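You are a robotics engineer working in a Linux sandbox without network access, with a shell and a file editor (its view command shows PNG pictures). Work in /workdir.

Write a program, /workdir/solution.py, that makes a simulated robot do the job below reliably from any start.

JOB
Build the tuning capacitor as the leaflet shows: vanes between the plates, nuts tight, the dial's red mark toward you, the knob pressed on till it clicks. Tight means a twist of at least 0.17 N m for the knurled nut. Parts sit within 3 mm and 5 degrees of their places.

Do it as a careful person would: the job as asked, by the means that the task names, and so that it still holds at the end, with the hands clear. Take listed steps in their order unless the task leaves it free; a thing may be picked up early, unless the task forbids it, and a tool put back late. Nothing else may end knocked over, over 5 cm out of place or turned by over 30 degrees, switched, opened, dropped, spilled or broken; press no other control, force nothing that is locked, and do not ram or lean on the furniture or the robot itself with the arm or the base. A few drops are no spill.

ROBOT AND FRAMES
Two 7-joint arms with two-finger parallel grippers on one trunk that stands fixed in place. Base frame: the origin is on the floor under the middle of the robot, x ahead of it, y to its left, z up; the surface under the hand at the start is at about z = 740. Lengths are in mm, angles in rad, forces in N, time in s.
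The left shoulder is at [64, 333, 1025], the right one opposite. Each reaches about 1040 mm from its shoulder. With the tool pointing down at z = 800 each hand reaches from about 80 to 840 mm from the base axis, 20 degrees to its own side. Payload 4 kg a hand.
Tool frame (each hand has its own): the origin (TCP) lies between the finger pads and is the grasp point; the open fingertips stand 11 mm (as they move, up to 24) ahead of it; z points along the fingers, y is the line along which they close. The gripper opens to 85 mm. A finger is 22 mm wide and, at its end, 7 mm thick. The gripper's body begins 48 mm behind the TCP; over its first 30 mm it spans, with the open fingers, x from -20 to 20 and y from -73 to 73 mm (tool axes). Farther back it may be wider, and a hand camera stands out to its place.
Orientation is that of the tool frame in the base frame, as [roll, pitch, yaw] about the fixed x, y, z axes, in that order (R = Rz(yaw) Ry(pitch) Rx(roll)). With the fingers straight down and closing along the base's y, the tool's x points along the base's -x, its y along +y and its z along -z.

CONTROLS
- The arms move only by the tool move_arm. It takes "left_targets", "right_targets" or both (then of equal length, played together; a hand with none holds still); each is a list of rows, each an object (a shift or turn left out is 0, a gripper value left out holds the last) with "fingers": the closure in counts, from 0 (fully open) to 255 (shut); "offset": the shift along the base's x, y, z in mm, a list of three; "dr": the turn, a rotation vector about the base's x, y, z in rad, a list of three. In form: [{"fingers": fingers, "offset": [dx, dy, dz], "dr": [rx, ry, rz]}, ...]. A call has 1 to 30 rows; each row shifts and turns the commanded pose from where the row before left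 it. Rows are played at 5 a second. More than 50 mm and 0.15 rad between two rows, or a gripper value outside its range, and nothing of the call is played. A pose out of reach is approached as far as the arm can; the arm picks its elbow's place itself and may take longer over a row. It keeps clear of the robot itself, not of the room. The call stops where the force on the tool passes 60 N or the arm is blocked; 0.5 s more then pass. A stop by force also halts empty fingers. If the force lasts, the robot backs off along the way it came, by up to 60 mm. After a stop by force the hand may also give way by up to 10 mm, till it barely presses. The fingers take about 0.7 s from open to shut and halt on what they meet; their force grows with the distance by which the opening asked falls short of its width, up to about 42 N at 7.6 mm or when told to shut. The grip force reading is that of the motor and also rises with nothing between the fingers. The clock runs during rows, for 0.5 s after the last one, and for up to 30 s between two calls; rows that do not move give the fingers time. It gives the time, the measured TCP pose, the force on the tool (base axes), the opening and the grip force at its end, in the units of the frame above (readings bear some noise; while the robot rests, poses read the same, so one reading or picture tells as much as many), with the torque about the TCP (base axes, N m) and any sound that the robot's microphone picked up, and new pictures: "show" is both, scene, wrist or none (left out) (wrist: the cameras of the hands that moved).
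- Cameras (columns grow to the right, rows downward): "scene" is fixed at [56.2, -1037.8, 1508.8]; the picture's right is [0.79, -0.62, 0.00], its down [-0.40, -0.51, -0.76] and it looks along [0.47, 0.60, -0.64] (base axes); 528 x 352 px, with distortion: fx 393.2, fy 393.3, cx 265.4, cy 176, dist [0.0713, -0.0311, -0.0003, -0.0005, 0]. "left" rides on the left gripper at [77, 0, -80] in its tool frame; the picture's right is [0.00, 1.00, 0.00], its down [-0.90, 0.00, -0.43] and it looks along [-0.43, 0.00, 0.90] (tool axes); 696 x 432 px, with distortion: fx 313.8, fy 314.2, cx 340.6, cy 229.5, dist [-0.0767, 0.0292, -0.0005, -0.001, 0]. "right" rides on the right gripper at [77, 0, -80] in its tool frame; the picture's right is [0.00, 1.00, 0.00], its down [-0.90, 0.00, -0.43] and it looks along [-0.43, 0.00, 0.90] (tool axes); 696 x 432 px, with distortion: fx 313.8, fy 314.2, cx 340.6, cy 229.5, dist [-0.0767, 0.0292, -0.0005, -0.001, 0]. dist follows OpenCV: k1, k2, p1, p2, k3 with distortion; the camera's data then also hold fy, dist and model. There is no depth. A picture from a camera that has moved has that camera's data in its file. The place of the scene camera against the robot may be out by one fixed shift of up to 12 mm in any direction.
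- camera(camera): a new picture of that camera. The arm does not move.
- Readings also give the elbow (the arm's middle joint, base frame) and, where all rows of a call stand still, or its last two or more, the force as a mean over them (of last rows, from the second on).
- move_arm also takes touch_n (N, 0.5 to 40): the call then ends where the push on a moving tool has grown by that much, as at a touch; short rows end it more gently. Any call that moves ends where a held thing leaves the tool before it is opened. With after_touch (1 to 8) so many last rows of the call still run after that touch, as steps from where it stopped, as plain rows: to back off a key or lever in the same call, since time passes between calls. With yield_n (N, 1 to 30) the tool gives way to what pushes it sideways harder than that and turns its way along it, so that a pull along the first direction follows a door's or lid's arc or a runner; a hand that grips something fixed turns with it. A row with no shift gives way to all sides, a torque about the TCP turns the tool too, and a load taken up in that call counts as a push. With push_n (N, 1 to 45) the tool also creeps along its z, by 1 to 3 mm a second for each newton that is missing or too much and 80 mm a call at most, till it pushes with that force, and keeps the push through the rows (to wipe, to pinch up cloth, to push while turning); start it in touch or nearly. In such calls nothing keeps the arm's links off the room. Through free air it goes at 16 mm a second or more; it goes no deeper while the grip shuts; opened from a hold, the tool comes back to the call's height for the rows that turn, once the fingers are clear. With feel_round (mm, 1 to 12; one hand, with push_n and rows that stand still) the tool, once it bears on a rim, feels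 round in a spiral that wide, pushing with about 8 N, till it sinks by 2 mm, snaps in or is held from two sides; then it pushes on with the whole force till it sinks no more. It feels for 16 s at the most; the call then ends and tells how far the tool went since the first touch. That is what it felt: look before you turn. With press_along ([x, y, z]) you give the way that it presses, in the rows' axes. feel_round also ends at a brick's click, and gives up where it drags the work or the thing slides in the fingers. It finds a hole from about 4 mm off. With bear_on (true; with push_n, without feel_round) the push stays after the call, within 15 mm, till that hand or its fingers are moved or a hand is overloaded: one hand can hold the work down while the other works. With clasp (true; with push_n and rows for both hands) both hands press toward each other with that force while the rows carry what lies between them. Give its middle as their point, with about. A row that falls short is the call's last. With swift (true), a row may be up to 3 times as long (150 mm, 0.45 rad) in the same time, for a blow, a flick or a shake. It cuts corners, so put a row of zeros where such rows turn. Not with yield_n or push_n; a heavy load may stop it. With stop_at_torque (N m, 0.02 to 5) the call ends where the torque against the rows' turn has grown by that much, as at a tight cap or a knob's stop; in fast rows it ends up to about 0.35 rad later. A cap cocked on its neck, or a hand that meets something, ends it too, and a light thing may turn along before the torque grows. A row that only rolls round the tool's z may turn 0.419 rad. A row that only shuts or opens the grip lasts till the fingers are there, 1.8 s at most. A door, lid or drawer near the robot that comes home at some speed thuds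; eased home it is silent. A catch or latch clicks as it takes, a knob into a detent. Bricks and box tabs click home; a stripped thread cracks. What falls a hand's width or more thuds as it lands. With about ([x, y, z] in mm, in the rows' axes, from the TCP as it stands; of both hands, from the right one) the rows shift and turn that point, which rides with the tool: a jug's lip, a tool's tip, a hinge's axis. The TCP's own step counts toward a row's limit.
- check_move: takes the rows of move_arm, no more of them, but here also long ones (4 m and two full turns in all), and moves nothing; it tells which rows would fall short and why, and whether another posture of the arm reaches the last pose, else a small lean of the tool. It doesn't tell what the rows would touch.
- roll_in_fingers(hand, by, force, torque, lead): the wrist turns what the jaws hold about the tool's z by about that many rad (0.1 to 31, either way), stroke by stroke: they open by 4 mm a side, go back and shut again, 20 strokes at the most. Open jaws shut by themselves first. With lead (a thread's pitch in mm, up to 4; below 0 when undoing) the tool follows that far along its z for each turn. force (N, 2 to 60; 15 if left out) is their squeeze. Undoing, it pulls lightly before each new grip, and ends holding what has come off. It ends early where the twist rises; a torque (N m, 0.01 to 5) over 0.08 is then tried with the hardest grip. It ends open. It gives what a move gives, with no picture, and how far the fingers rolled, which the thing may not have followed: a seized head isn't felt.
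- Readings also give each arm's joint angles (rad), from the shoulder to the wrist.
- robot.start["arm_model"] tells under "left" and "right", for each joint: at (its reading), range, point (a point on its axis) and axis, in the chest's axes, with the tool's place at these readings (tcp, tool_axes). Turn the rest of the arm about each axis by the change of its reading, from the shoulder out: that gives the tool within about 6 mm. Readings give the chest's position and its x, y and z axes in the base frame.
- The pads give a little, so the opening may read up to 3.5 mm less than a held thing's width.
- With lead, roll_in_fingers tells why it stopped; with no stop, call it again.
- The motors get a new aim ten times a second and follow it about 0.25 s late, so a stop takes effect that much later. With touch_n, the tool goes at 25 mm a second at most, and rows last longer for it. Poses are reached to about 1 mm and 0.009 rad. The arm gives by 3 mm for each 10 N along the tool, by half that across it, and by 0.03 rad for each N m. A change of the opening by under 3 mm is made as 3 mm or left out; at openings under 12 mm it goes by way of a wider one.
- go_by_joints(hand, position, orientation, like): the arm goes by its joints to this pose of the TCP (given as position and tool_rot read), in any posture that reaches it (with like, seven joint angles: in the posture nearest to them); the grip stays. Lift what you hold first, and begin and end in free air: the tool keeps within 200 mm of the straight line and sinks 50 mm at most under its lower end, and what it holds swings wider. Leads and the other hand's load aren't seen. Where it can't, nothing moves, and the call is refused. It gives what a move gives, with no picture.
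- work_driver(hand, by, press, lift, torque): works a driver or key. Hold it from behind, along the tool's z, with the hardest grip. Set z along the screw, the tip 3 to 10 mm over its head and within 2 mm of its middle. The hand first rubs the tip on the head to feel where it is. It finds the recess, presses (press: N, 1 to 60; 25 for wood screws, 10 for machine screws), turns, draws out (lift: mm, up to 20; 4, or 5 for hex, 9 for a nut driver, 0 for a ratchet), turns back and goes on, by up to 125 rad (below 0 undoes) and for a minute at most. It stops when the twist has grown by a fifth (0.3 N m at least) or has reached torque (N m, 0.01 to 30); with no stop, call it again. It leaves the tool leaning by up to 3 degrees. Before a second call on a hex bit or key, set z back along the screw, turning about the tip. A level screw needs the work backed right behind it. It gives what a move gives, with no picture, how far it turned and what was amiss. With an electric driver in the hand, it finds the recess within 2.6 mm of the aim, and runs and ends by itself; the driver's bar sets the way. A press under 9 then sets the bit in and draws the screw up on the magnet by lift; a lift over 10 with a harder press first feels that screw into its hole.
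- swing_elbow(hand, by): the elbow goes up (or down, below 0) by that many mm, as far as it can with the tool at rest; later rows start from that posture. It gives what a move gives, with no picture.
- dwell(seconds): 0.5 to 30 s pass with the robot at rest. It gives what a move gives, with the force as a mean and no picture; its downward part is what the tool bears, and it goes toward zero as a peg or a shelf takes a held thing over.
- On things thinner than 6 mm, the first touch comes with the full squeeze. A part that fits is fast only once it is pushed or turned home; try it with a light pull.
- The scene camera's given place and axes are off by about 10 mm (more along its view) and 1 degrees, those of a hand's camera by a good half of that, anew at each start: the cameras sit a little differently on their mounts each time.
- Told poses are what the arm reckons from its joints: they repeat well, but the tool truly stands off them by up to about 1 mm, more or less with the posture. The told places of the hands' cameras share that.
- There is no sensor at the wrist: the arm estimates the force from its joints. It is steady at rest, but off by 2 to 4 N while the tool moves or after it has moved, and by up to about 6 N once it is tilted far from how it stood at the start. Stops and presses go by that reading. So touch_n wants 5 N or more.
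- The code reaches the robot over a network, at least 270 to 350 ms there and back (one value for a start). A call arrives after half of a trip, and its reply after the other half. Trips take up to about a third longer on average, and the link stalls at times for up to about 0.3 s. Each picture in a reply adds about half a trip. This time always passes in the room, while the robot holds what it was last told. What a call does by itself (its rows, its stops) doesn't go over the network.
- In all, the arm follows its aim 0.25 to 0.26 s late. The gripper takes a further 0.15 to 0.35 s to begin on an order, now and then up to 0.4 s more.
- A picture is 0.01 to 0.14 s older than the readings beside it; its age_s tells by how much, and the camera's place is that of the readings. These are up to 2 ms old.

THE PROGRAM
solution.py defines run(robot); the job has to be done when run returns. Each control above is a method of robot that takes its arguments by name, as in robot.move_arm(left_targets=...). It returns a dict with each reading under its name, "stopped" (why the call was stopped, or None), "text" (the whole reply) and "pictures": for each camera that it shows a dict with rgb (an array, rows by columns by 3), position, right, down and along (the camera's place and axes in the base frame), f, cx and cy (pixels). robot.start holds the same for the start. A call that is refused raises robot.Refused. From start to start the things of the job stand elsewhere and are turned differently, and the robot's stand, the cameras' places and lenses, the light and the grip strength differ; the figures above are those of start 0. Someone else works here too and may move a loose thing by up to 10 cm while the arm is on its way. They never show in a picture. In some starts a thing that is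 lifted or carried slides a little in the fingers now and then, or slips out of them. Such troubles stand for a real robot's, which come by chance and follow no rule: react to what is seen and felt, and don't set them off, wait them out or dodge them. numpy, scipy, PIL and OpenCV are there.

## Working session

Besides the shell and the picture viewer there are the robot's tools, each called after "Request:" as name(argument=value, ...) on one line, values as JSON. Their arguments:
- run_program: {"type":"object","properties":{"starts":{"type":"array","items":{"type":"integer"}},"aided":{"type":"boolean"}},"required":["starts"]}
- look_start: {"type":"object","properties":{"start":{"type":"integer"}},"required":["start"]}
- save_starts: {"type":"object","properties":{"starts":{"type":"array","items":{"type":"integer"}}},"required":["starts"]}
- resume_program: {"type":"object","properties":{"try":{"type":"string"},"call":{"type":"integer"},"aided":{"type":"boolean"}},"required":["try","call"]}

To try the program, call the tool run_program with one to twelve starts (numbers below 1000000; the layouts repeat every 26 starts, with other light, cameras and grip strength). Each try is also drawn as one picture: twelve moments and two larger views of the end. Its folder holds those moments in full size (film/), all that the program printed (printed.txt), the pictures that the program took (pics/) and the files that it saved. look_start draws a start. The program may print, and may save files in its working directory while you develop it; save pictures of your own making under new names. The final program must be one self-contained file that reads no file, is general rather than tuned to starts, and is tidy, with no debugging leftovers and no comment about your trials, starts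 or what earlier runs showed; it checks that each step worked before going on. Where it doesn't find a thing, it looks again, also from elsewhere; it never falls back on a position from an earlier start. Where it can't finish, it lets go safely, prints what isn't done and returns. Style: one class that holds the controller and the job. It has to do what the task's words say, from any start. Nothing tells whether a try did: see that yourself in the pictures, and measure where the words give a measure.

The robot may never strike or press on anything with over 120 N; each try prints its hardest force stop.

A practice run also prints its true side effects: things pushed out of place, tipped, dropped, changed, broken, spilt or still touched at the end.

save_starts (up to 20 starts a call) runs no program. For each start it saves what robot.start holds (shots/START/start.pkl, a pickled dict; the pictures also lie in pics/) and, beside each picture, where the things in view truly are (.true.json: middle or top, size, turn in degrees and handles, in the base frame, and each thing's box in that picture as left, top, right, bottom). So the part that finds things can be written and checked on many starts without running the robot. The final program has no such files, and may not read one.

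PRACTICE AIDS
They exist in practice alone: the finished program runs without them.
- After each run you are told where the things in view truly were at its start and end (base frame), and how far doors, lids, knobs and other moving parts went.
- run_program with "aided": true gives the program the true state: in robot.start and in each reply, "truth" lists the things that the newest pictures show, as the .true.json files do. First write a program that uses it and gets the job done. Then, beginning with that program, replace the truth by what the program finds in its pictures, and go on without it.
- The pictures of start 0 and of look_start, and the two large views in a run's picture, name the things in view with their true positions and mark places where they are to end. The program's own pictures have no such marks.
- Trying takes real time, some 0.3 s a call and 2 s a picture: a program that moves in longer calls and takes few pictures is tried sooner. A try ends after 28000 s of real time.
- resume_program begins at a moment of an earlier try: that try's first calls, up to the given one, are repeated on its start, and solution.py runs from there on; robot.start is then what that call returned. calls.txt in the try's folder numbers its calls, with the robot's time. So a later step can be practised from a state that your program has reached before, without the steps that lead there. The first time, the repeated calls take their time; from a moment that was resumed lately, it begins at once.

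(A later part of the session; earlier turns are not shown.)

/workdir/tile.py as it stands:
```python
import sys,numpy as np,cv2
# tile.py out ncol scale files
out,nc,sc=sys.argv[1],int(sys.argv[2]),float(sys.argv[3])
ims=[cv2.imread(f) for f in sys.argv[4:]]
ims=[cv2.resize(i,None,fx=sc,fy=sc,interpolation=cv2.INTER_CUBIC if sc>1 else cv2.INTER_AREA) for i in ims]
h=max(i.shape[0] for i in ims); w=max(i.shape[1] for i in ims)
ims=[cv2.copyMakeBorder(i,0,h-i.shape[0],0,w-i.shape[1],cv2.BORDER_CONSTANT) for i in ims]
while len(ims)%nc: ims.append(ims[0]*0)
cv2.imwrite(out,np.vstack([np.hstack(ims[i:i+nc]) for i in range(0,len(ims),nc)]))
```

Request:
run_program(starts=[0])

```text
start 0: the program ran to its end; ended at 131 s after 85 calls; force stops 0; side effects: none; picture: runs/005_start0/film.png
truly, at the start (base frame, mm): stator plate middle [449.0, -380.0, 745.0], turned -79.0 degrees; rotor vane middle [428.0, -633.0, 745.0], turned -116.0 degrees; stator plate middle [352.0, -306.0, 745.0], turned -72.0 degrees; rotor vane middle [354.0, -602.0, 745.0], turned -122.0 degrees; stator plate middle [517.0, -376.0, 745.0], turned -92.0 degrees; rotor vane middle [542.0, -636.0, 745.0], turned -112.0 degrees; stator plate middle [494.0, -242.0, 745.0], turned -67.0 degrees; rotor vane middle [473.0, -718.0, 745.0], turned -86.0 degrees; stator plate middle [618.0, -406.0, 745.0], turned -80.0 degrees; rotor vane middle [620.0, -646.0, 745.0], turned -57.0 degrees; stator plate middle [614.0, -252.0, 745.0], turned -74.0 degrees; ceramic bridge middle [419.0, -497.0, 746.0], turned 80.0 degrees; tuning dial middle [606.0, -722.0, 745.0], turned 2.0 degrees; knurled nut middle [400.0, -718.0, 748.0], turned 102.0 degrees; knurled nut middle [533.0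, -778.0, 748.0], turned 104.0 degrees; tuning knob middle [665.0, -781.0, 749.0], turned 20.0 degrees
truly, at the end (base frame, mm): stator plate middle [449.0, -380.0, 745.0], turned -79.0 degrees; rotor vane middle [428.0, -633.0, 745.0], turned -116.0 degrees; stator plate middle [352.0, -306.0, 745.0], turned -72.0 degrees; rotor vane middle [354.0, -602.0, 745.0], turned -122.0 degrees; stator plate middle [517.0, -376.0, 745.0], turned -92.0 degrees; rotor vane middle [542.0, -636.0, 745.0], turned -112.0 degrees; stator plate middle [494.0, -242.0, 745.0], turned -67.0 degrees; rotor vane middle [473.0, -718.0, 745.0], turned -86.0 degrees; stator plate middle [618.0, -406.0, 745.0], turned -80.0 degrees; rotor vane middle [620.0, -646.0, 745.0], turned -57.0 degrees; stator plate middle [614.0, -252.0, 745.0], turned -74.0 degrees; ceramic bridge middle [419.0, -497.0, 746.0], turned 80.0 degrees; tuning dial middle [606.0, -722.0, 745.0], turned 2.0 degrees; knurled nut middle [400.0, -718.0, 748.0], turned 102.0 degrees; knurled nut middle [533.0, -778.0, 748.0], turned 104.0 degrees; tuning knob middle [665.0, -781.0, 749.0], turned 20.0 degrees
  0.2] dr [0.03 0.   0.09] F [0.1, 2.4, 0.5] M [-0.45, 0.11, -0.07] w 0.0 31.1 None []
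t 109.5 p [ 270.5 -450.2  800.2] dp [-1.  -0.2  0.2] dr [0.03 0.   0.09] F [0.2, 2.4, 0.6] M [-0.47, 0.12, -0.07] w 0.0 30.5 None []
t 110.7 p [ 270.5 -450.2  800.2] dp [-1.3 -0.2  0.2] dr [0.03 0.   0.09] F [-0.1, 2.3, 0.4] M [-0.45, 0.07, -0.07] w 0.0 30.8 None []
t 112.0 p [ 270.9 -449.3  800.1] dp [-0.9  0.4  0.1] dr [-0.09 -0.    0.09] F [0.2, 2.6, 0.1] M [-0.44, 0.06, -0.13] w 0.0 31.5 None []
t 113.2 p [ 270.9 -449.3  800.1] dp [-0.9  0.1  0.1] dr [0.03 0.   0.09] F [0.1, 2.7, 0.1] M [-0.45, 0.06, -0.14] w 0.0 30.6 None []
t 114.4 p [ 270.9 -449.3  800.1] dp [-0.9 -0.2  0.1] dr [0.03 0.   0.09] F [0.1, 2.5, 0.0] M [-0.45, 0.08, -0.14] w 0.0 31.1 None []
t 115.7 p [ 270.9 -449.3  800.1] dp [-0.9 -0.5  0.1] dr [0.03 0.   0.09] F [0.2, 2.7, -0.1] M [-0.46, 0.08, -0.13] w 0.0 30.9 None []
t 116.9 p [ 270.9 -449.3  800.1] dp [-0.9 -0.8  0.1] dr [0.03 0.   0.09] F [0.2, 2.6, 0.0] M [-0.44, 0.08, -0.14] w 0.0 31.0 None []
t 118.2 p [ 270.9 -447.9  800.1] dp [-0.9  0.3  0.1] dr [0.03 0.   0.09] F [0.2, 1.2, -0.5] M [-0.11, 0.02, -0.15] w 0.0 31.2 None []
t 119.4 p [ 270.9 -447.9  800.1] dp [-0.9  0.6  0.1] dr [0.03 0.   0.09] F [0.2, 1.2, -0.7] M [-0.15, 0.03, -0.16] w 0.0 31.1 None []
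t 120.6 p [ 271.3 -449.4  800.1] dp [-0.5 -0.6  0.1] dr [0.03 0.   0.09] F [0.5, 1.5, -0.3] M [-0.19, 0.21, -0.14] w 0.0 31.2 None []
t 121.9 p [ 271.3 -449.3  800.1] dp [-0.5 -0.2  0.1] dr [0.03 0.   0.09] F [0.6, 1.5, -0.1] M [-0.2, 0.25, -0.16] w 0.0 31.0 None []
t 123.1 p [ 271.3 -449.3  800.1] dp [-0.5  0.1  0.1] dr [0.03 0.   0.09] F [0.6, 1.6, -0.1] M [-0.21, 0.24, -0.15] w 0.0 31.3 None []
t 124.3 p [ 271.3 -449.3  800.1] dp [-0.5  0.4  0.1] dr [0.03 0.   0.09] F [0.4, 1.6, -0.3] M [-0.21, 0.2, -0.13] w 0.0 30.6 None []
t 125.6 p [ 271.3 -449.3  800.1] dp [-0.5  0.7  0.1] dr [0.03 0.   0.09] F [0.5, 1.7, -0.2] M [-0.22, 0.22, -0.15] w 0.0 31.0 None []
t 126.8 p [ 271.3 -449.3  800.1] dp [-0.5  0.7  0.1] dr [-0.17 -0.    0.09] F [0.6, 1.7, -0.2] M [-0.23, 0.23, -0.14] w 0.0 30.9 None []
t 128.1 p [ 271.8 -450.6  800.2] dp [-0.  -0.6  0.2] dr [0.21 0.11 0.09] F [0.9, 1.8, -1.4] M [-0.32, 0.26, -0.14] w 0.0 31.1 None []
t 129.3 p [ 271.6 -450.5  800.2] dp [-0.2 -0.5  0.2] dr [0.12 0.11 0.09] F [0.9, 1.8, -1.4] M [-0.3, 0.23, -0.13] w 0.0 30.8 None []
t 130.5 p [ 271.6 -450.5  800.2] dp [-0.2 -0.5  0.2] dr [-0.08  0.11  0.09] F [1.1, 1.9, -1.3] M [-0.33, 0.29, -0.14] w 0.0 31.2 None []
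```

```bash
cd /workdir; cut -c1-230 runs/005_start0/printed.txt | sed -n '1,3p;20,75p'; cd runs/005_start0; python3 ../../tile.py ../../tmp/a.png 3 0.95 j0.png j1.png j2.png j3.png j4.png j5.png j6.png j7.png j8.png j9.png j11.png f150.png
```

```text
t 2.5 p [ 545.3 -521.1  899.3] dp [ 0.3 -0.1 -0.7] dr [-0.03 -0.    0.02] F [-0.3, 1.5, 1.7] M [-0.28, 0.03, -0.13] w 85.1 0.1 None []
dict_keys(['stopped', 'text', 'taken', 'pictures']) taken
t 4.7 p [ 584.6 -520.9  889.9] dp [-0.4  0.1 -0.1] dr [-0.03 -0.    0.02] F [-0.8, 1.1, 0.5] M [-0.29, -0.05, -0.06] w 85.1 0.0 None []
t 61.8 p [ 270.3 -449.5  750.8] dp [0.3 0.5 5.8] dr [0.03 0.   0.09] F [0.1, 0.7, 2.6] M [-0.1, 0.1, -0.09] w 85.1 0.7 stopped in row 27 (right hand): the force on the tool changed by as much as was asked; the commanded pose now l
t 62.9 p [ 270.4 -449.4  752.1] dp [0.1 0.1 0.3] dr [0.03 0.   0.09] F [0.3, 1.3, 0.8] M [-0.29, 0.15, -0.07] w 85.1 0.0 None []
t 63.9 p [ 270.4 -449.3  753.1] dp [0.1 0.2 0.3] dr [0.03 0.   0.09] F [1.1, 1.5, 1.1] M [-0.28, 0.24, -0.05] w 85.1 0.0 None []
t 65.0 p [ 270.2 -449.4  753.9] dp [-0.1  0.1  0.1] dr [0.03 0.   0.09] F [1.7, 2.1, 0.7] M [-0.51, 0.42, -0.17] w 85.1 0.0 None []
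t 66.8 p [ 269.8 -449.9  775.1] dp [-0.2  0.1  0.1] dr [0.03 0.   0.09] F [0.2, 1.8, -1.3] M [-0.43, 0.05, -0.09] w 52.4 0.1 None []
t 71.5 p [ 270.2 -450.3  760.7] dp [ 0.2 -0.3 15.7] dr [0.03 0.   0.09] F [1.3, 2.0, 2.3] M [-0.36, 0.22, -0.11] w 52.1 0.1 stopped in row 16 (right hand): the force on the tool changed by as much as was asked; the commanded pose 
t 72.5 p [ 269.5 -449.7  761.5] dp [-0.7  0.6 -0.2] dr [0.03 0.   0.09] F [0.7, 2.5, 1.1] M [-0.42, 0.14, 0.03] w 52.4 0.1 None []
t 73.5 p [ 270.1 -449.8  762.8] dp [-0.1  0.5  0.1] dr [0.03 0.   0.09] F [0.0, 1.8, 0.5] M [-0.31, 0.11, -0.09] w 52.4 0.1 None []
t 74.6 p [ 269.9 -450.1  763.8] dp [-0.3  0.2  0.1] dr [0.03 0.   0.09] F [-0.5, 1.8, 0.5] M [-0.32, -0.04, -0.08] w 52.4 0.0 None []
t 76.4 p [ 269.9 -450.   774.5] dp [-0.1  0.  -0.5] dr [0.03 0.   0.09] F [1.0, 2.2, -1.8] M [-0.34, 0.16, -0.01] w 35.1 0.0 None []
t 80.5 p [ 270.  -449.7  763. ] dp [ 0.   0.3 18. ] dr [0.03 0.   0.09] F [-1.0, 1.6, 0.7] M [-0.39, 0.04, -0.06] w 35.1 0.1 stopped in row 14 (right hand): the force on the tool changed by as much as was asked; the commanded pose
t 81.6 p [ 270.  -449.5  764. ] dp [0.  0.2 0. ] dr [0.03 0.   0.09] F [-0.7, 1.2, 0.4] M [-0.34, -0.01, -0.25] w 35.1 0.0 None []
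t 82.6 p [ 270.1 -449.7  765.3] dp [0.1 0.  0.3] dr [0.03 0.   0.09] F [-0.7, 2.0, 0.1] M [-0.44, -0.02, -0.2] w 35.1 0.0 None []
t 83.7 p [ 270.2 -449.9  766. ] dp [ 0.2 -0.2  0. ] dr [0.03 0.   0.09] F [-0.4, 1.3, 0.0] M [-0.27, -0.01, -0.22] w 35.1 0.2 None []
t 85.5 p [ 269.9 -449.9  774.9] dp [-0.1  0.1 -0.1] dr [0.03 0.   0.09] F [-0.2, 2.3, 1.4] M [-0.48, -0.06, -0.22] w 18.4 0.0 None []
t 89.7 p [ 269.7 -450.   764.2] dp [-0.3  0.  19.2] dr [0.03 0.   0.09] F [0.3, 1.7, 2.8] M [-0.25, -0.06, -0.11] w 18.4 0.0 stopped in row 14 (right hand): the force on the tool changed by as much as was asked; the commanded pose
t 90.8 p [ 269.8 -449.9  765.1] dp [ 0.1  0.1 -0.1] dr [0.03 0.   0.09] F [0.1, 1.5, 1.4] M [-0.26, 0.06, -0.17] w 18.4 0.0 None []
t 91.8 p [ 269.8 -450.2  766.2] dp [ 0.1 -0.2  0. ] dr [0.03 0.   0.09] F [0.2, 2.4, 1.2] M [-0.3, 0.11, -0.21] w 18.4 0.1 None []
t 92.8 p [ 269.8 -450.1  767.4] dp [ 0.1 -0.1  0.2] dr [0.03 0.   0.09] F [1.2, 3.0, 0.9] M [-0.42, 0.23, -0.14] w 18.4 0.1 None []
t 94.7 p [ 270.1 -449.2  775.2] dp [0.1 0.8 0.2] dr [0.03 0.   0.09] F [-1.2, 2.0, 0.6] M [-0.32, -0.15, -0.2] w 0.0 31.4 None []
t 99.1 p [ 270.6 -449.8  763.7] dp [ 0.6  0.2 18.7] dr [0.03 0.   0.09] F [0.5, 1.0, 2.0] M [-0.22, 0.03, 0.01] w 0.0 31.7 stopped in row 16 (right hand): the force on the tool changed by as much as was asked; the commanded pose n
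t 100.2 p [ 270.7 -449.9  765. ] dp [ 0.1 -0.1  0.3] dr [ 0.03 -0.11  0.09] F [0.2, 0.7, 0.3] M [-0.1, 0.08, -0.03] w 0.0 31.2 None []
t 101.2 p [ 270.7 -449.9  766. ] dp [ 0.1 -0.1  0.3] dr [-0.09 -0.11  0.09] F [0.9, 0.4, 0.1] M [-0.05, 0.15, -0.08] w 0.0 31.3 None []
t 102.2 p [ 270.6 -449.8  767. ] dp [0.  0.  0.3] dr [-0.09 -0.11  0.09] F [0.7, 0.4, -0.1] M [-0.16, 0.15, -0.14] w 0.0 30.6 None []
t 103.3 p [ 269.1 -449.8  800.5] dp [-0.9  0.2  0.5] dr [ 0.03 -0.11  0.21] F [-0.2, 2.2, 0.3] M [-0.43, -0.05, -0.16] w 0.0 31.1 None []
t 104.5 p [ 269.3 -450.3  800. ] dp [-1.  -0.3  0. ] dr [0.03 0.   0.09] F [0.2, 2.4, 0.7] M [-0.46, 0.04, -0.13] w 0.0 31.3 None []
t 105.8 p [ 269.9 -449.8  800.1] dp [-0.7  0.2  0.1] dr [0.03 0.   0.09] F [-0.1, 2.0, 0.5] M [-0.37, 0.02, -0.12] w 0.0 31.0 None []
t 107.0 p [ 270.5 -450.2  800.2] dp [-0.4 -0.2  0.2] dr [0.03 0.   0.09] F [0.0, 2.2, 0.3] M [-0.43, 0.07, -0.07] w 0.0 31.5 None []
t 108.2 p [ 270.5 -450.2  800.2] dp [-0.7 -0.2  0.2] dr [0.03 0.   0.09] F [0.1, 2.4, 0.5] M [-0.45, 0.11, -0.07] w 0.0 31.1 None []
t 109.5 p [ 270.5 -450.2  800.2] dp [-1.  -0.2  0.2] dr [0.03 0.   0.09] F [0.2, 2.4, 0.6] M [-0.47, 0.12, -0.07] w 0.0 30.5 None []
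t 110.7 p [ 270.5 -450.2  800.2] dp [-1.3 -0.2  0.2] dr [0.03 0.   0.09] F [-0.1, 2.3, 0.4] M [-0.45, 0.07, -0.07] w 0.0 30.8 None []
t 112.0 p [ 270.9 -449.3  800.1] dp [-0.9  0.4  0.1] dr [-0.09 -0.    0.09] F [0.2, 2.6, 0.1] M [-0.44, 0.06, -0.13] w 0.0 31.5 None []
t 113.2 p [ 270.9 -449.3  800.1] dp [-0.9  0.1  0.1] dr [0.03 0.   0.09] F [0.1, 2.7, 0.1] M [-0.45, 0.06, -0.14] w 0.0 30.6 None []
t 114.4 p [ 270.9 -449.3  800.1] dp [-0.9 -0.2  0.1] dr [0.03 0.   0.09] F [0.1, 2.5, 0.0] M [-0.45, 0.08, -0.14] w 0.0 31.1 None []
t 115.7 p [ 270.9 -449.3  800.1] dp [-0.9 -0.5  0.1] dr [0.03 0.   0.09] F [0.2, 2.7, -0.1] M [-0.46, 0.08, -0.13] w 0.0 30.9 None []
t 116.9 p [ 270.9 -449.3  800.1] dp [-0.9 -0.8  0.1] dr [0.03 0.   0.09] F [0.2, 2.6, 0.0] M [-0.44, 0.08, -0.14] w 0.0 31.0 None []
t 118.2 p [ 270.9 -447.9  800.1] dp [-0.9  0.3  0.1] dr [0.03 0.   0.09] F [0.2, 1.2, -0.5] M [-0.11, 0.02, -0.15] w 0.0 31.2 None []
t 119.4 p [ 270.9 -447.9  800.1] dp [-0.9  0.6  0.1] dr [0.03 0.   0.09] F [0.2, 1.2, -0.7] M [-0.15, 0.03, -0.16] w 0.0 31.1 None []
t 120.6 p [ 271.3 -449.4  800.1] dp [-0.5 -0.6  0.1] dr [0.03 0.   0.09] F [0.5, 1.5, -0.3] M [-0.19, 0.21, -0.14] w 0.0 31.2 None []
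t 121.9 p [ 271.3 -449.3  800.1] dp [-0.5 -0.2  0.1] dr [0.03 0.   0.09] F [0.6, 1.5, -0.1] M [-0.2, 0.25, -0.16] w 0.0 31.0 None []
t 123.1 p [ 271.3 -449.3  800.1] dp [-0.5  0.1  0.1] dr [0.03 0.   0.09] F [0.6, 1.6, -0.1] M [-0.21, 0.24, -0.15] w 0.0 31.3 None []
t 124.3 p [ 271.3 -449.3  800.1] dp [-0.5  0.4  0.1] dr [0.03 0.   0.09] F [0.4, 1.6, -0.3] M [-0.21, 0.2, -0.13] w 0.0 30.6 None []
t 125.6 p [ 271.3 -449.3  800.1] dp [-0.5  0.7  0.1] dr [0.03 0.   0.09] F [0.5, 1.7, -0.2] M [-0.22, 0.22, -0.15] w 0.0 31.0 None []
t 126.8 p [ 271.3 -449.3  800.1] dp [-0.5  0.7  0.1] dr [-0.17 -0.    0.09] F [0.6, 1.7, -0.2] M [-0.23, 0.23, -0.14] w 0.0 30.9 None []
t 128.1 p [ 271.8 -450.6  800.2] dp [-0.  -0.6  0.2] dr [0.21 0.11 0.09] F [0.9, 1.8, -1.4] M [-0.32, 0.26, -0.14] w 0.0 31.1 None []
t 129.3 p [ 271.6 -450.5  800.2] dp [-0.2 -0.5  0.2] dr [0.12 0.11 0.09] F [0.9, 1.8, -1.4] M [-0.3, 0.23, -0.13] w 0.0 30.8 None []
t 130.5 p [ 271.6 -450.5  800.2] dp [-0.2 -0.5  0.2] dr [-0.08  0.11  0.09] F [1.1, 1.9, -1.3] M [-0.33, 0.29, -0.14] w 0.0 31.2 None []
```

View /workdir/tmp/a.png

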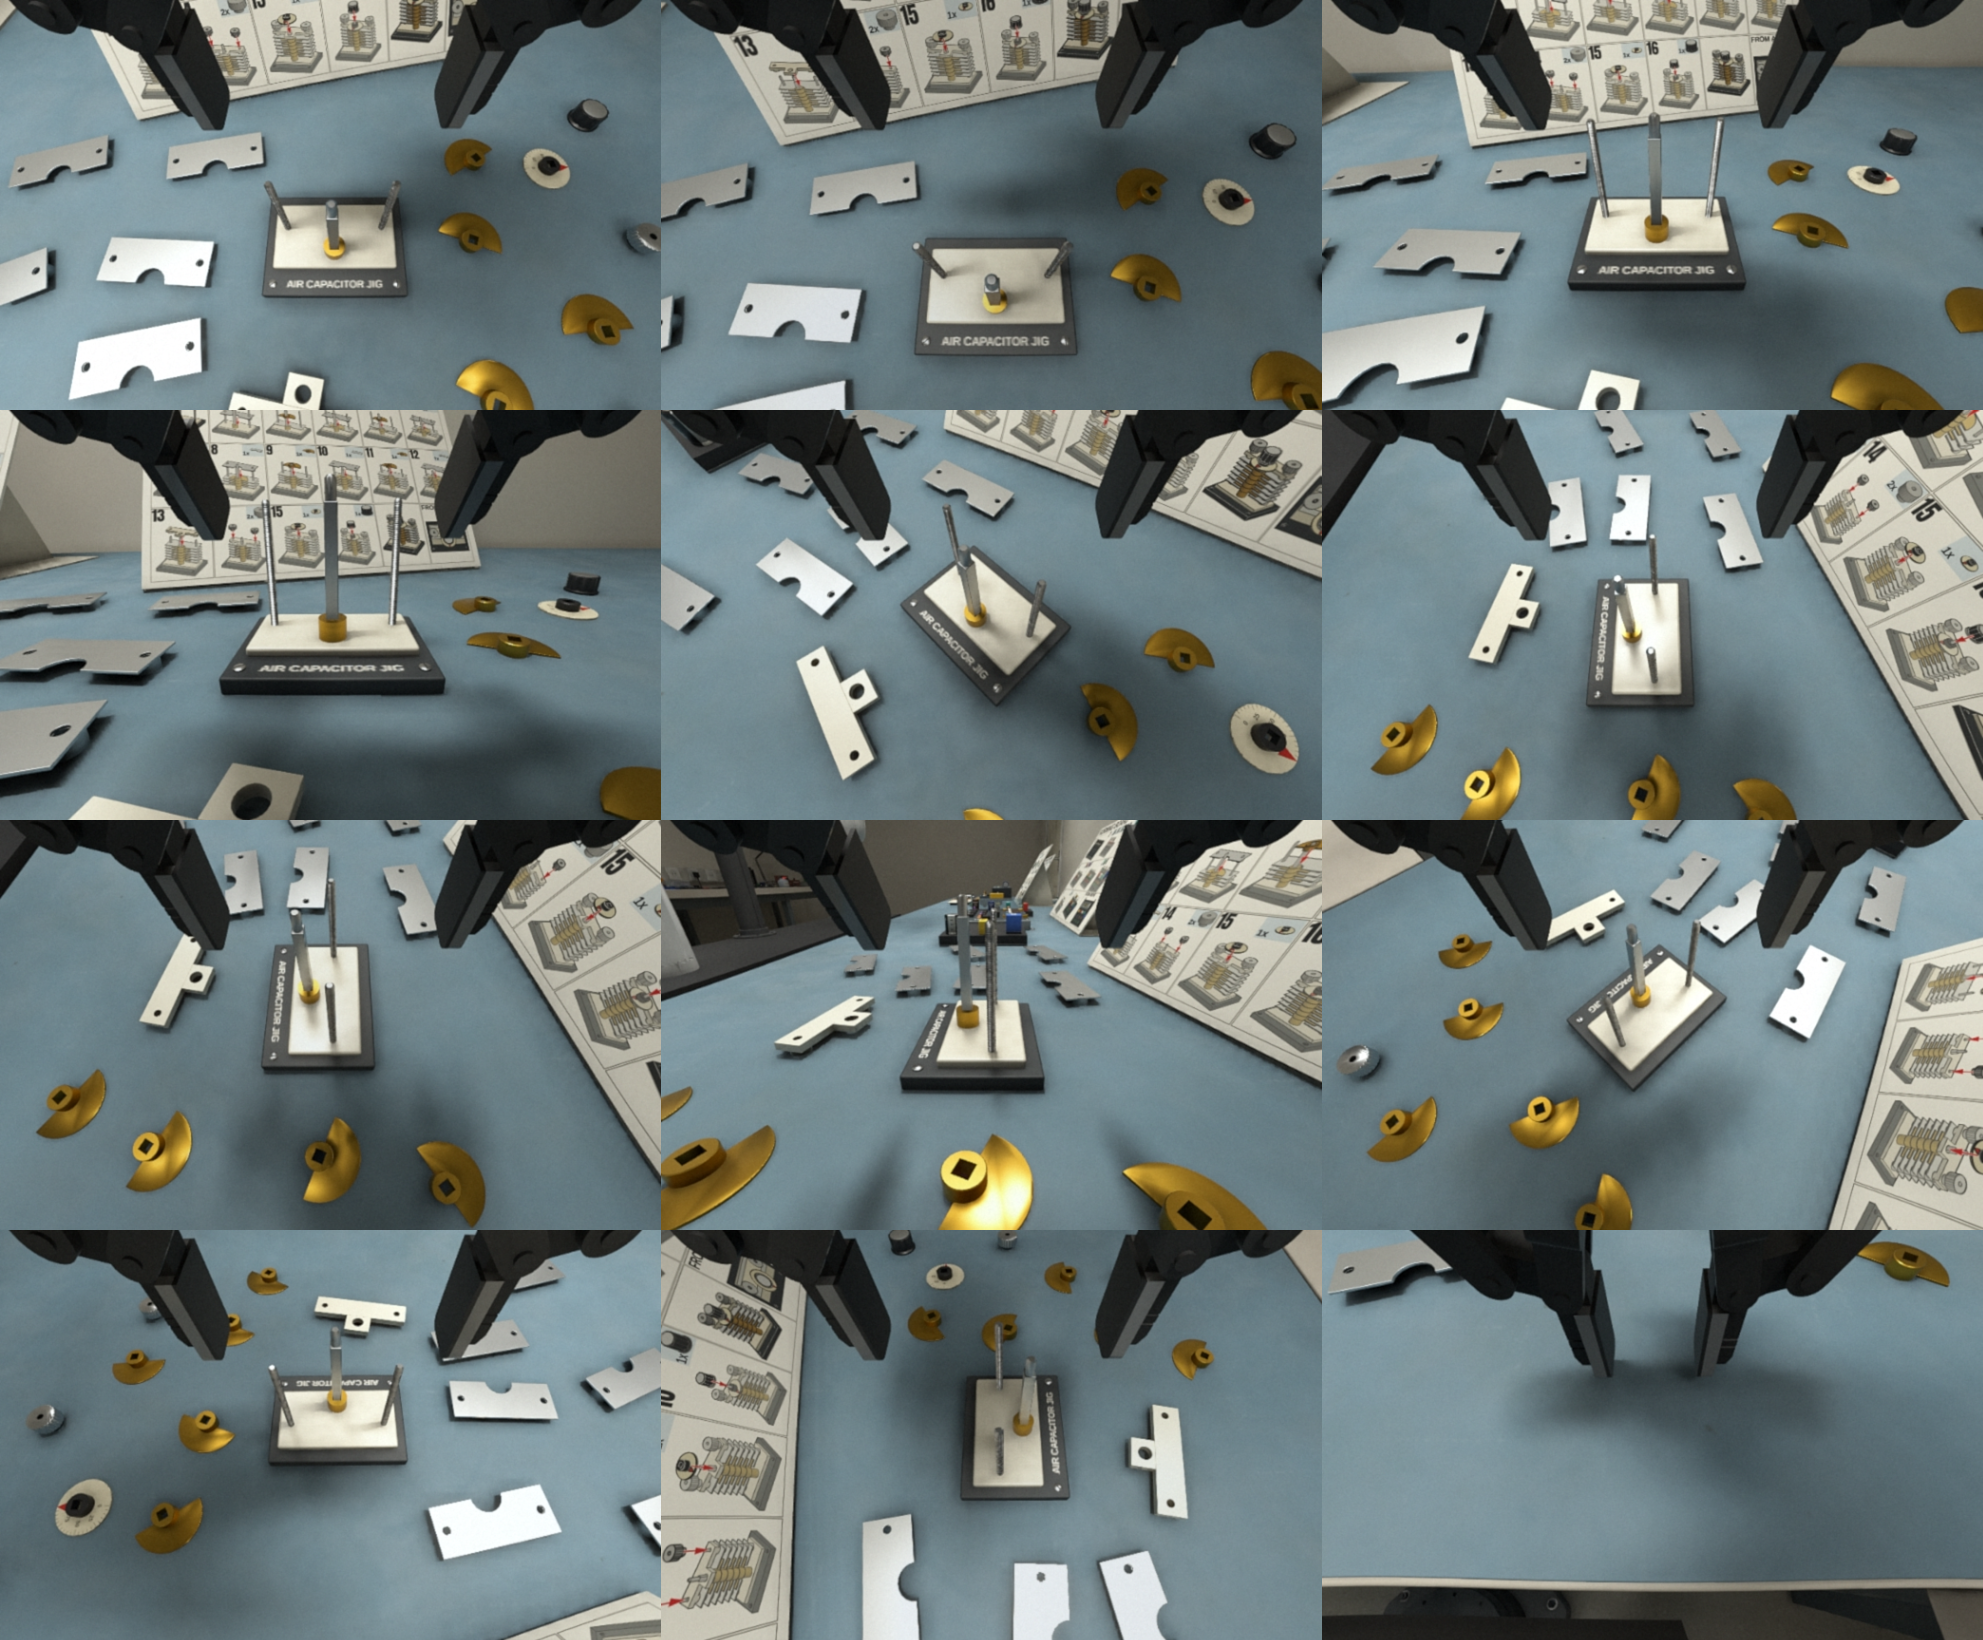

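```bash
cd /workdir; grep -m1 "stopped in" runs/005_start0/printed.txt; python3 -c "
import cv2,numpy as np,pickle
a=cv2.imread('runs/005_start0/j3.png')[55:135,260:440]
b=cv2.imread('runs/004_start0/plate.png')[130:230,240:420][:80]
c=cv2.imread('runs/004_start0/vane.png')[130:210,260:440]
d=cv2.imread('runs/005_start0/j3.png')[290:370,0:180]
e=cv2.imread('runs/005_start0/j7.png')[170:250,100:280]
f=cv2.imread('runs/004_start0/nut.png')[120:200,260:440]
cv2.imwrite('tmp/a.png',cv2.resize(np.vstack([np.hstack([a,b]),np.hstack([c,d]),np.hstack([e,f])]),None,fx=5,fy=5,interpolation=cv2.INTER_CUBIC))
for s in range(0,26,4):
    p=pickle.load(open(f'shots/{s}/start.pkl','rb'))['pictures']['right']; print(p['f'],p['fy'],p['cx'],p['cy'],p['dist'])
"
```

```text
t 61.8 p [ 270.3 -449.5  750.8] dp [0.3 0.5 5.8] dr [0.03 0.   0.09] F [0.1, 0.7, 2.6] M [-0.1, 0.1, -0.09] w 85.1 0.7 stopped in row 27 (right hand): the force on the tool changed by as much as was asked; the commanded pose now lies on the row's line, as far along as the tool got ["stopped in row 27 (right hand): the force on the tool changed by as much as was asked; the commanded pose now lies on the row's line, as far along as the tool got"]
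313.8 314.2 340.6 229.5 [-0.0767  0.0292 -0.0005 -0.001   0.    ]
313.8 314.2 340.6 229.5 [-0.0767  0.0292 -0.0005 -0.001   0.    ]
313.8 314.2 340.6 229.5 [-0.0767  0.0292 -0.0005 -0.001   0.    ]
313.8 314.2 340.6 229.5 [-0.0767  0.0292 -0.0005 -0.001   0.    ]
313.8 314.2 340.6 229.5 [-0.0767  0.0292 -0.0005 -0.001   0.    ]
313.8 314.2 340.6 229.5 [-0.0767  0.0292 -0.0005 -0.001   0.    ]
313.8 314.2 340.6 229.5 [-0.0767  0.0292 -0.0005 -0.001   0.    ]
```

View /workdir/tmp/a.png

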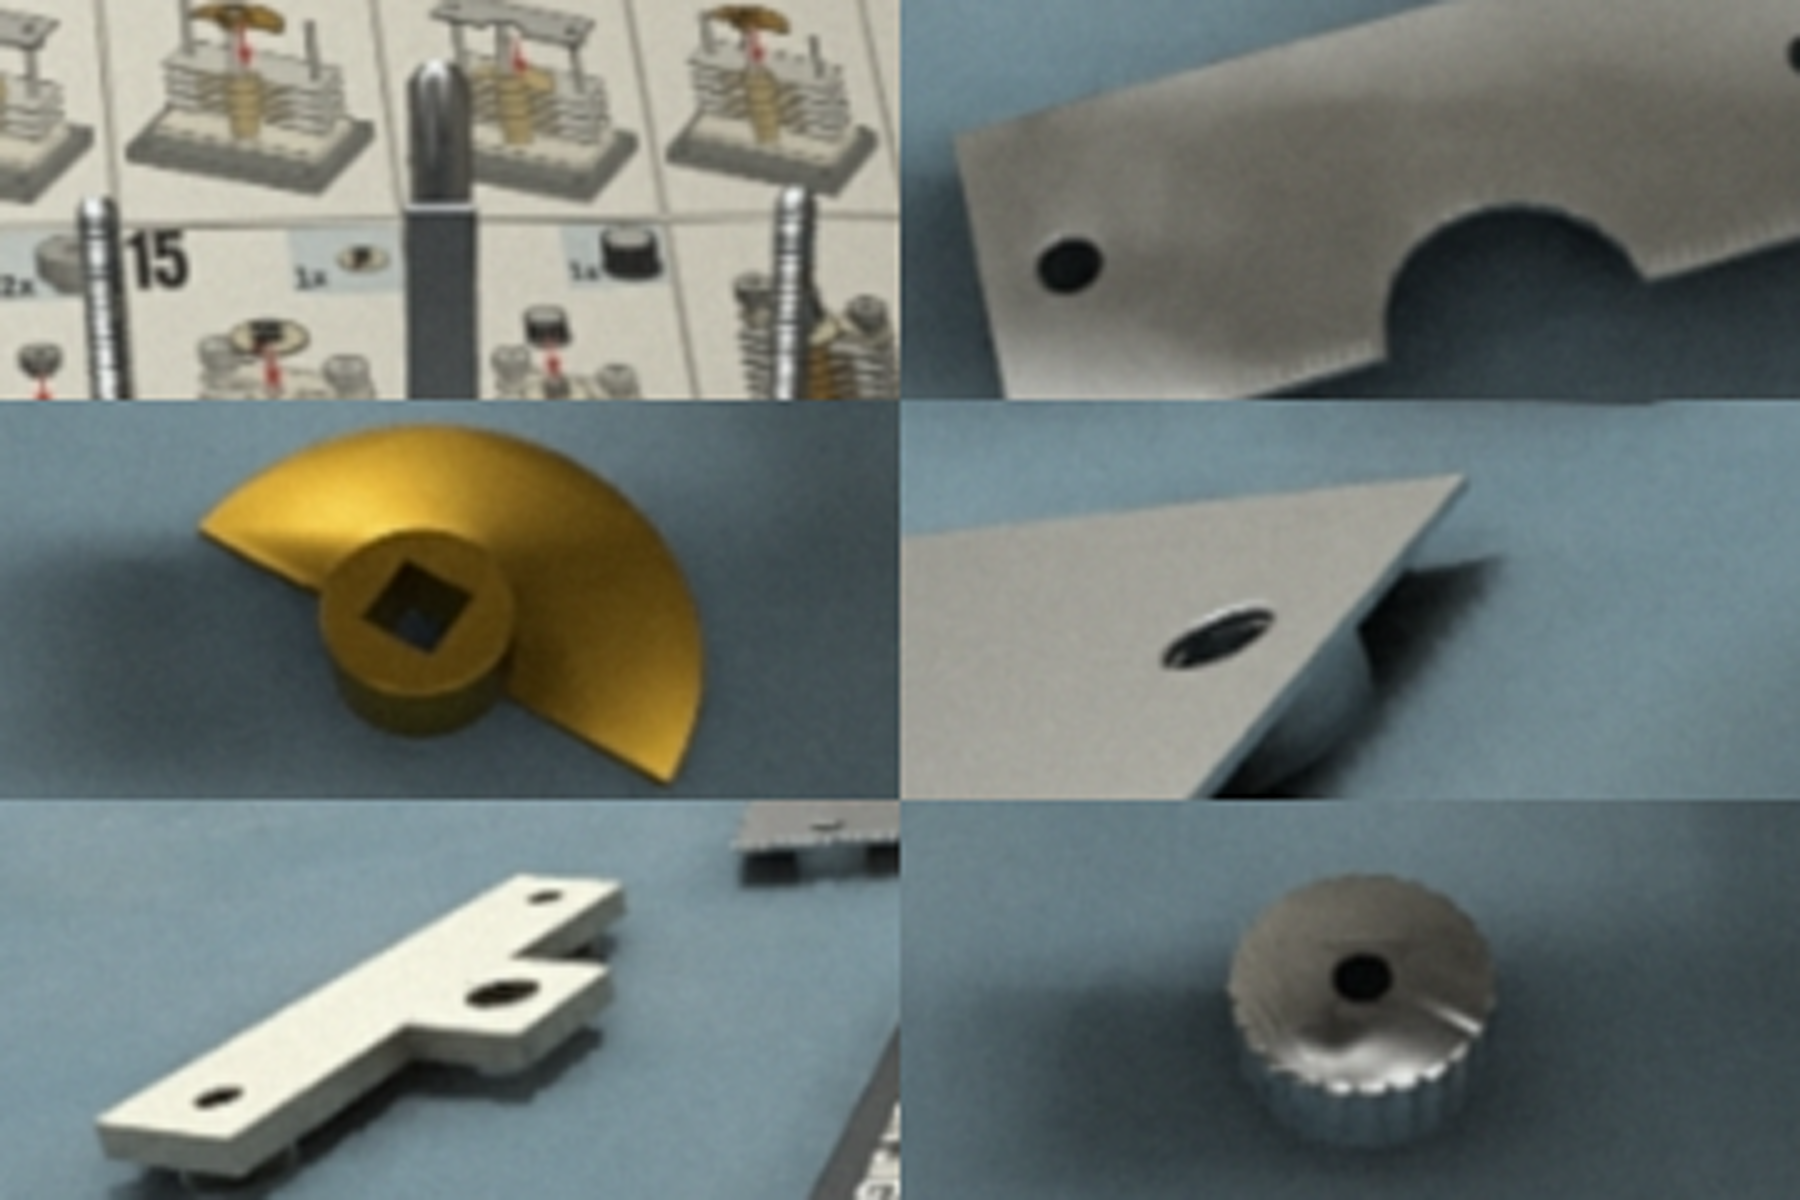

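```bash
cd /workdir; cat > geo.py <<'E'
import numpy as np,cv2,pickle,json,glob
from scipy.spatial.transform import Rotation as Rot
from scipy.optimize import least_squares
def load(f):
    pic,r=pickle.load(open(f,'rb')); return pic
def cam(pic,he):
    R=np.column_stack([pic['right'],pic['down'],pic['along']]); u,_,v=np.linalg.svd(R); R=u@v
    return np.array(pic['position'])+R@he[:3],R@Rot.from_rotvec(he[3:6]).as_matrix()
def proj(pic,he,P):
    p,R=cam(pic,he); q=(np.asarray(P,float)-p)@R
    x,y=q[...,0]/q[...,2],q[...,1]/q[...,2]; k1,k2,p1,p2,k3=pic['dist']; r=x*x+y*y
    g=1+k1*r+k2*r*r+k3*r**3
    return np.stack([pic['f']*(x*g+2*p1*x*y+p2*(r+2*x*x))+pic['cx'],pic['fy']*(y*g+p1*(r+2*y*y)+2*p2*x*y)+pic['cy']],-1)
def ray(pic,he,uv):
    p,R=cam(pic,he); K=np.array([[pic['f'],0,pic['cx']],[0,pic['fy'],pic['cy']],[0,0,1]])
    n=cv2.undistortPointsIter(np.array(uv,float).reshape(-1,1,2),K,np.array(pic['dist']),None,None,(3,30,1e-9)).reshape(-1,2)
    return p,np.c_[n,np.ones(len(n))]@R.T
def onz(pic,he,uv,z):
    p,d=ray(pic,he,uv); return p+d*((z-p[2])/d[:,2])[:,None]
def plane(pic,he,o,ex,ey,w,h,s):
    a,b=np.meshgrid((np.arange(int(w*s))-int(w*s)//2)/s,(np.arange(int(h*s))-int(h*s)//2)/s)
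    uv=proj(pic,he,np.array(o)+a[...,None]*np.array(ex)+b[...,None]*np.array(ey)).astype(np.float32)
    return cv2.remap(pic['rgb'],uv[...,0],uv[...,1],cv2.INTER_CUBIC)
def grid(im,s,step=5):
    im=im.copy(); h,w=im.shape[:2]; o=im.copy()
    for k in range(-30,31):
        x=int(round(w//2+k*step*s)); y=int(round(h//2+k*step*s)); c=(255,0,0) if k==0 else (0,255,0) if k%2==0 else (255,255,0)
        cv2.line(o,(x,0),(x,h),c,1); cv2.line(o,(0,y),(w,y),c,1)
    return cv2.addWeighted(im,.7,o,.3,0)
E
cat > cal0.py <<'E'
from geo import *
T=[t for t in json.load(open('shots/0/pics/000_right.true.json'))['things'] if t['name']=='stator plate']
H=[]
for t in T:
    a=np.radians(t['yaw']); 
    for s in(-1,1): H.append([t['centre'][0]+s*38*np.cos(a),t['centre'][1]+s*38*np.sin(a),749])
H=np.array(H)
fs=sorted(glob.glob('runs/005_start0/j*.pkl'))+glob.glob('runs/004_start0/b*.pkl')+glob.glob('runs/004_start0/plate.pkl')+glob.glob('runs/004_start0/leaf?1.pkl')
pics=[load(f) for f in fs]
he=np.zeros(6)
for it,rad in enumerate((13,5,2)):
    obs=[]
    for i,p in enumerate(pics):
        for k,h in enumerate(H):
            uv=proj(p,he,h); c,R=cam(p,he)
            if not(15<uv[0]<680 and 15<uv[1]<417) or (h-c)@R[:,2]<30 or (c[2]-h[2])/np.linalg.norm(c-h)<.55: continue
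            g=plane(p,he,h,[1,0,0],[0,1,0],40,40,4).astype(np.float32).mean(2)
            yy,xx=np.mgrid[-18:19,-18:19]/4; t=(np.hypot(xx,yy)>2.8).astype(np.float32); t=cv2.GaussianBlur(t,(0,0),1.5)
            m=cv2.matchTemplate(g,t,cv2.TM_CCOEFF_NORMED); c0=80-18
            yy,xx=np.mgrid[:m.shape[0],:m.shape[1]]; m2=np.where(np.hypot(xx-c0,yy-c0)<rad*4,m,-1)
            y,x=np.unravel_index(m2.argmax(),m.shape)
            if m[y,x]<.85: continue
            dx=(m[y,x+1]-m[y,x-1])/2/(2*m[y,x]-m[y,x+1]-m[y,x-1]); dy=(m[y+1,x]-m[y-1,x])/2/(2*m[y,x]-m[y+1,x]-m[y-1,x])
            obs.append((i,k,proj(p,he,h+[(x+dx-c0)/4,(y+dy-c0)/4,0])))
    def res(v):
        Hh=np.c_[v[7:].reshape(-1,2),np.full(12,v[6])]
        return np.concatenate([proj(pics[i],v[:6],Hh[k])-uv for i,k,uv in obs])
    r=least_squares(res,np.r_[he,749,H[:,:2].ravel()],loss='soft_l1',f_scale=.5,x_scale='jac')
    he=r.x[:6]; H=np.c_[r.x[7:].reshape(-1,2),np.full(12,r.x[6])]
    e=r.fun.reshape(-1,2); print(len(obs),he[:3].round(2),np.degrees(he[3:]).round(3),r.x[6],np.median(np.linalg.norm(e,axis=1)))
for i,f in enumerate(fs):
    ee=e[[o[0]==i for o in obs]]
    if len(ee):print(f[-10:],len(ee),ee.mean(0).round(2),ee.std(0).round(2))
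for k,t in enumerate(T): print(t['centre'],(H[2*k]+H[2*k+1]).round(1)/2,np.linalg.norm(H[2*k]-H[2*k+1]).round(2))
np.save('he0.npy',he)
E
python3 cal0.py
```

```text
114 [-3.26 -3.34 -3.78] [-0.767  0.542  0.297] 748.7781457764875 0.23996759854191663
115 [-3.26 -3.34 -3.81] [-0.766  0.543  0.293] 748.7416539706741 0.2340123142373157
115 [-3.26 -3.34 -3.81] [-0.766  0.543  0.293] 748.7432897998739 0.2350249127416727
rt0/j0.pkl 9 [ 0.18 -0.  ] [0.13 0.03]
rt0/j1.pkl 5 [-0.15  0.19] [0.06 0.07]
t0/j10.pkl 6 [-0.22 -0.58] [0.19 0.1 ]
t0/j11.pkl 3 [-0.03 -0.39] [0.04 0.03]
t0/j12.pkl 10 [0.21 0.15] [0.17 0.15]
t0/j13.pkl 10 [0.19 0.06] [0.09 0.06]
t0/j14.pkl 8 [ 0.11 -0.12] [0.08 0.13]
rt0/j2.pkl 3 [-0.52 -0.18] [0.07 0.05]
rt0/j4.pkl 7 [ 0.   -0.23] [0.22 0.14]
rt0/j5.pkl 8 [0.11 0.05] [0.07 0.06]
rt0/j6.pkl 6 [ 0.05 -0.07] [0.05 0.04]
rt0/j8.pkl 6 [0.1  0.21] [0.14 0.04]
rt0/j9.pkl 6 [-0.02 -0.02] [0.14 0.08]
/base1.pkl 8 [-0.37  0.08] [0.06 0.12]
/base2.pkl 4 [0.09 0.95] [0.21 0.08]
/base0.pkl 9 [0.07 0.07] [0.07 0.04]
/plate.pkl 3 [-0.06 -0.12] [0.08 0.12]
leaf11.pkl 1 [-0.13  0.26] [0. 0.]
leaf01.pkl 3 [-0.19 -0.12] [0.13 0.15]
[449.0, -380.0, 745.0] [ 449.5  -380.4   748.75] 73.94
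[352.0, -306.0, 745.0] [ 352.95 -306.2   748.75] 73.98
[517.0, -376.0, 745.0] [ 518.1  -375.65  748.75] 74.0
[494.0, -242.0, 745.0] [ 494.3  -242.2   748.75] 74.24
[618.0, -406.0, 745.0] [ 619.05 -406.35  748.75] 74.06
[614.0, -252.0, 745.0] [ 615.1  -251.55  748.75] 73.89
```

```bash
cd /workdir; cat > m1.py <<'E'
from geo import *
he=np.load('he0.npy')
def top(f,x,y,z,yaw,w=100,h=56,s=9):
    a=np.radians(yaw); ex=np.array([np.cos(a),np.sin(a),0]); ey=np.array([-np.sin(a),np.cos(a),0])
    return grid(plane(load(f),he,[x,y,z],-ey,-ex,w,h,s),s)
A='runs/004_start0/';B='runs/005_start0/'
ims=[top(A+'plate.pkl',352.95,-306.2,748.8,18),top(A+'bridge.pkl',413,-496,750.8,-10),
 top(B+'j1.pkl',551,-520,755,0),top(B+'j3.pkl',551,-520,755,0),
 top(A+'vane.pkl',346,-597,748.8,-32),top(A+'vane.pkl',346,-597,744.8,-32)]
cv2.imwrite('tmp/a.png',np.vstack([np.hstack(ims[i:i+2]) for i in range(0,6,2)])[...,::-1])
E
python3 m1.py
```

```text
(no output)
```

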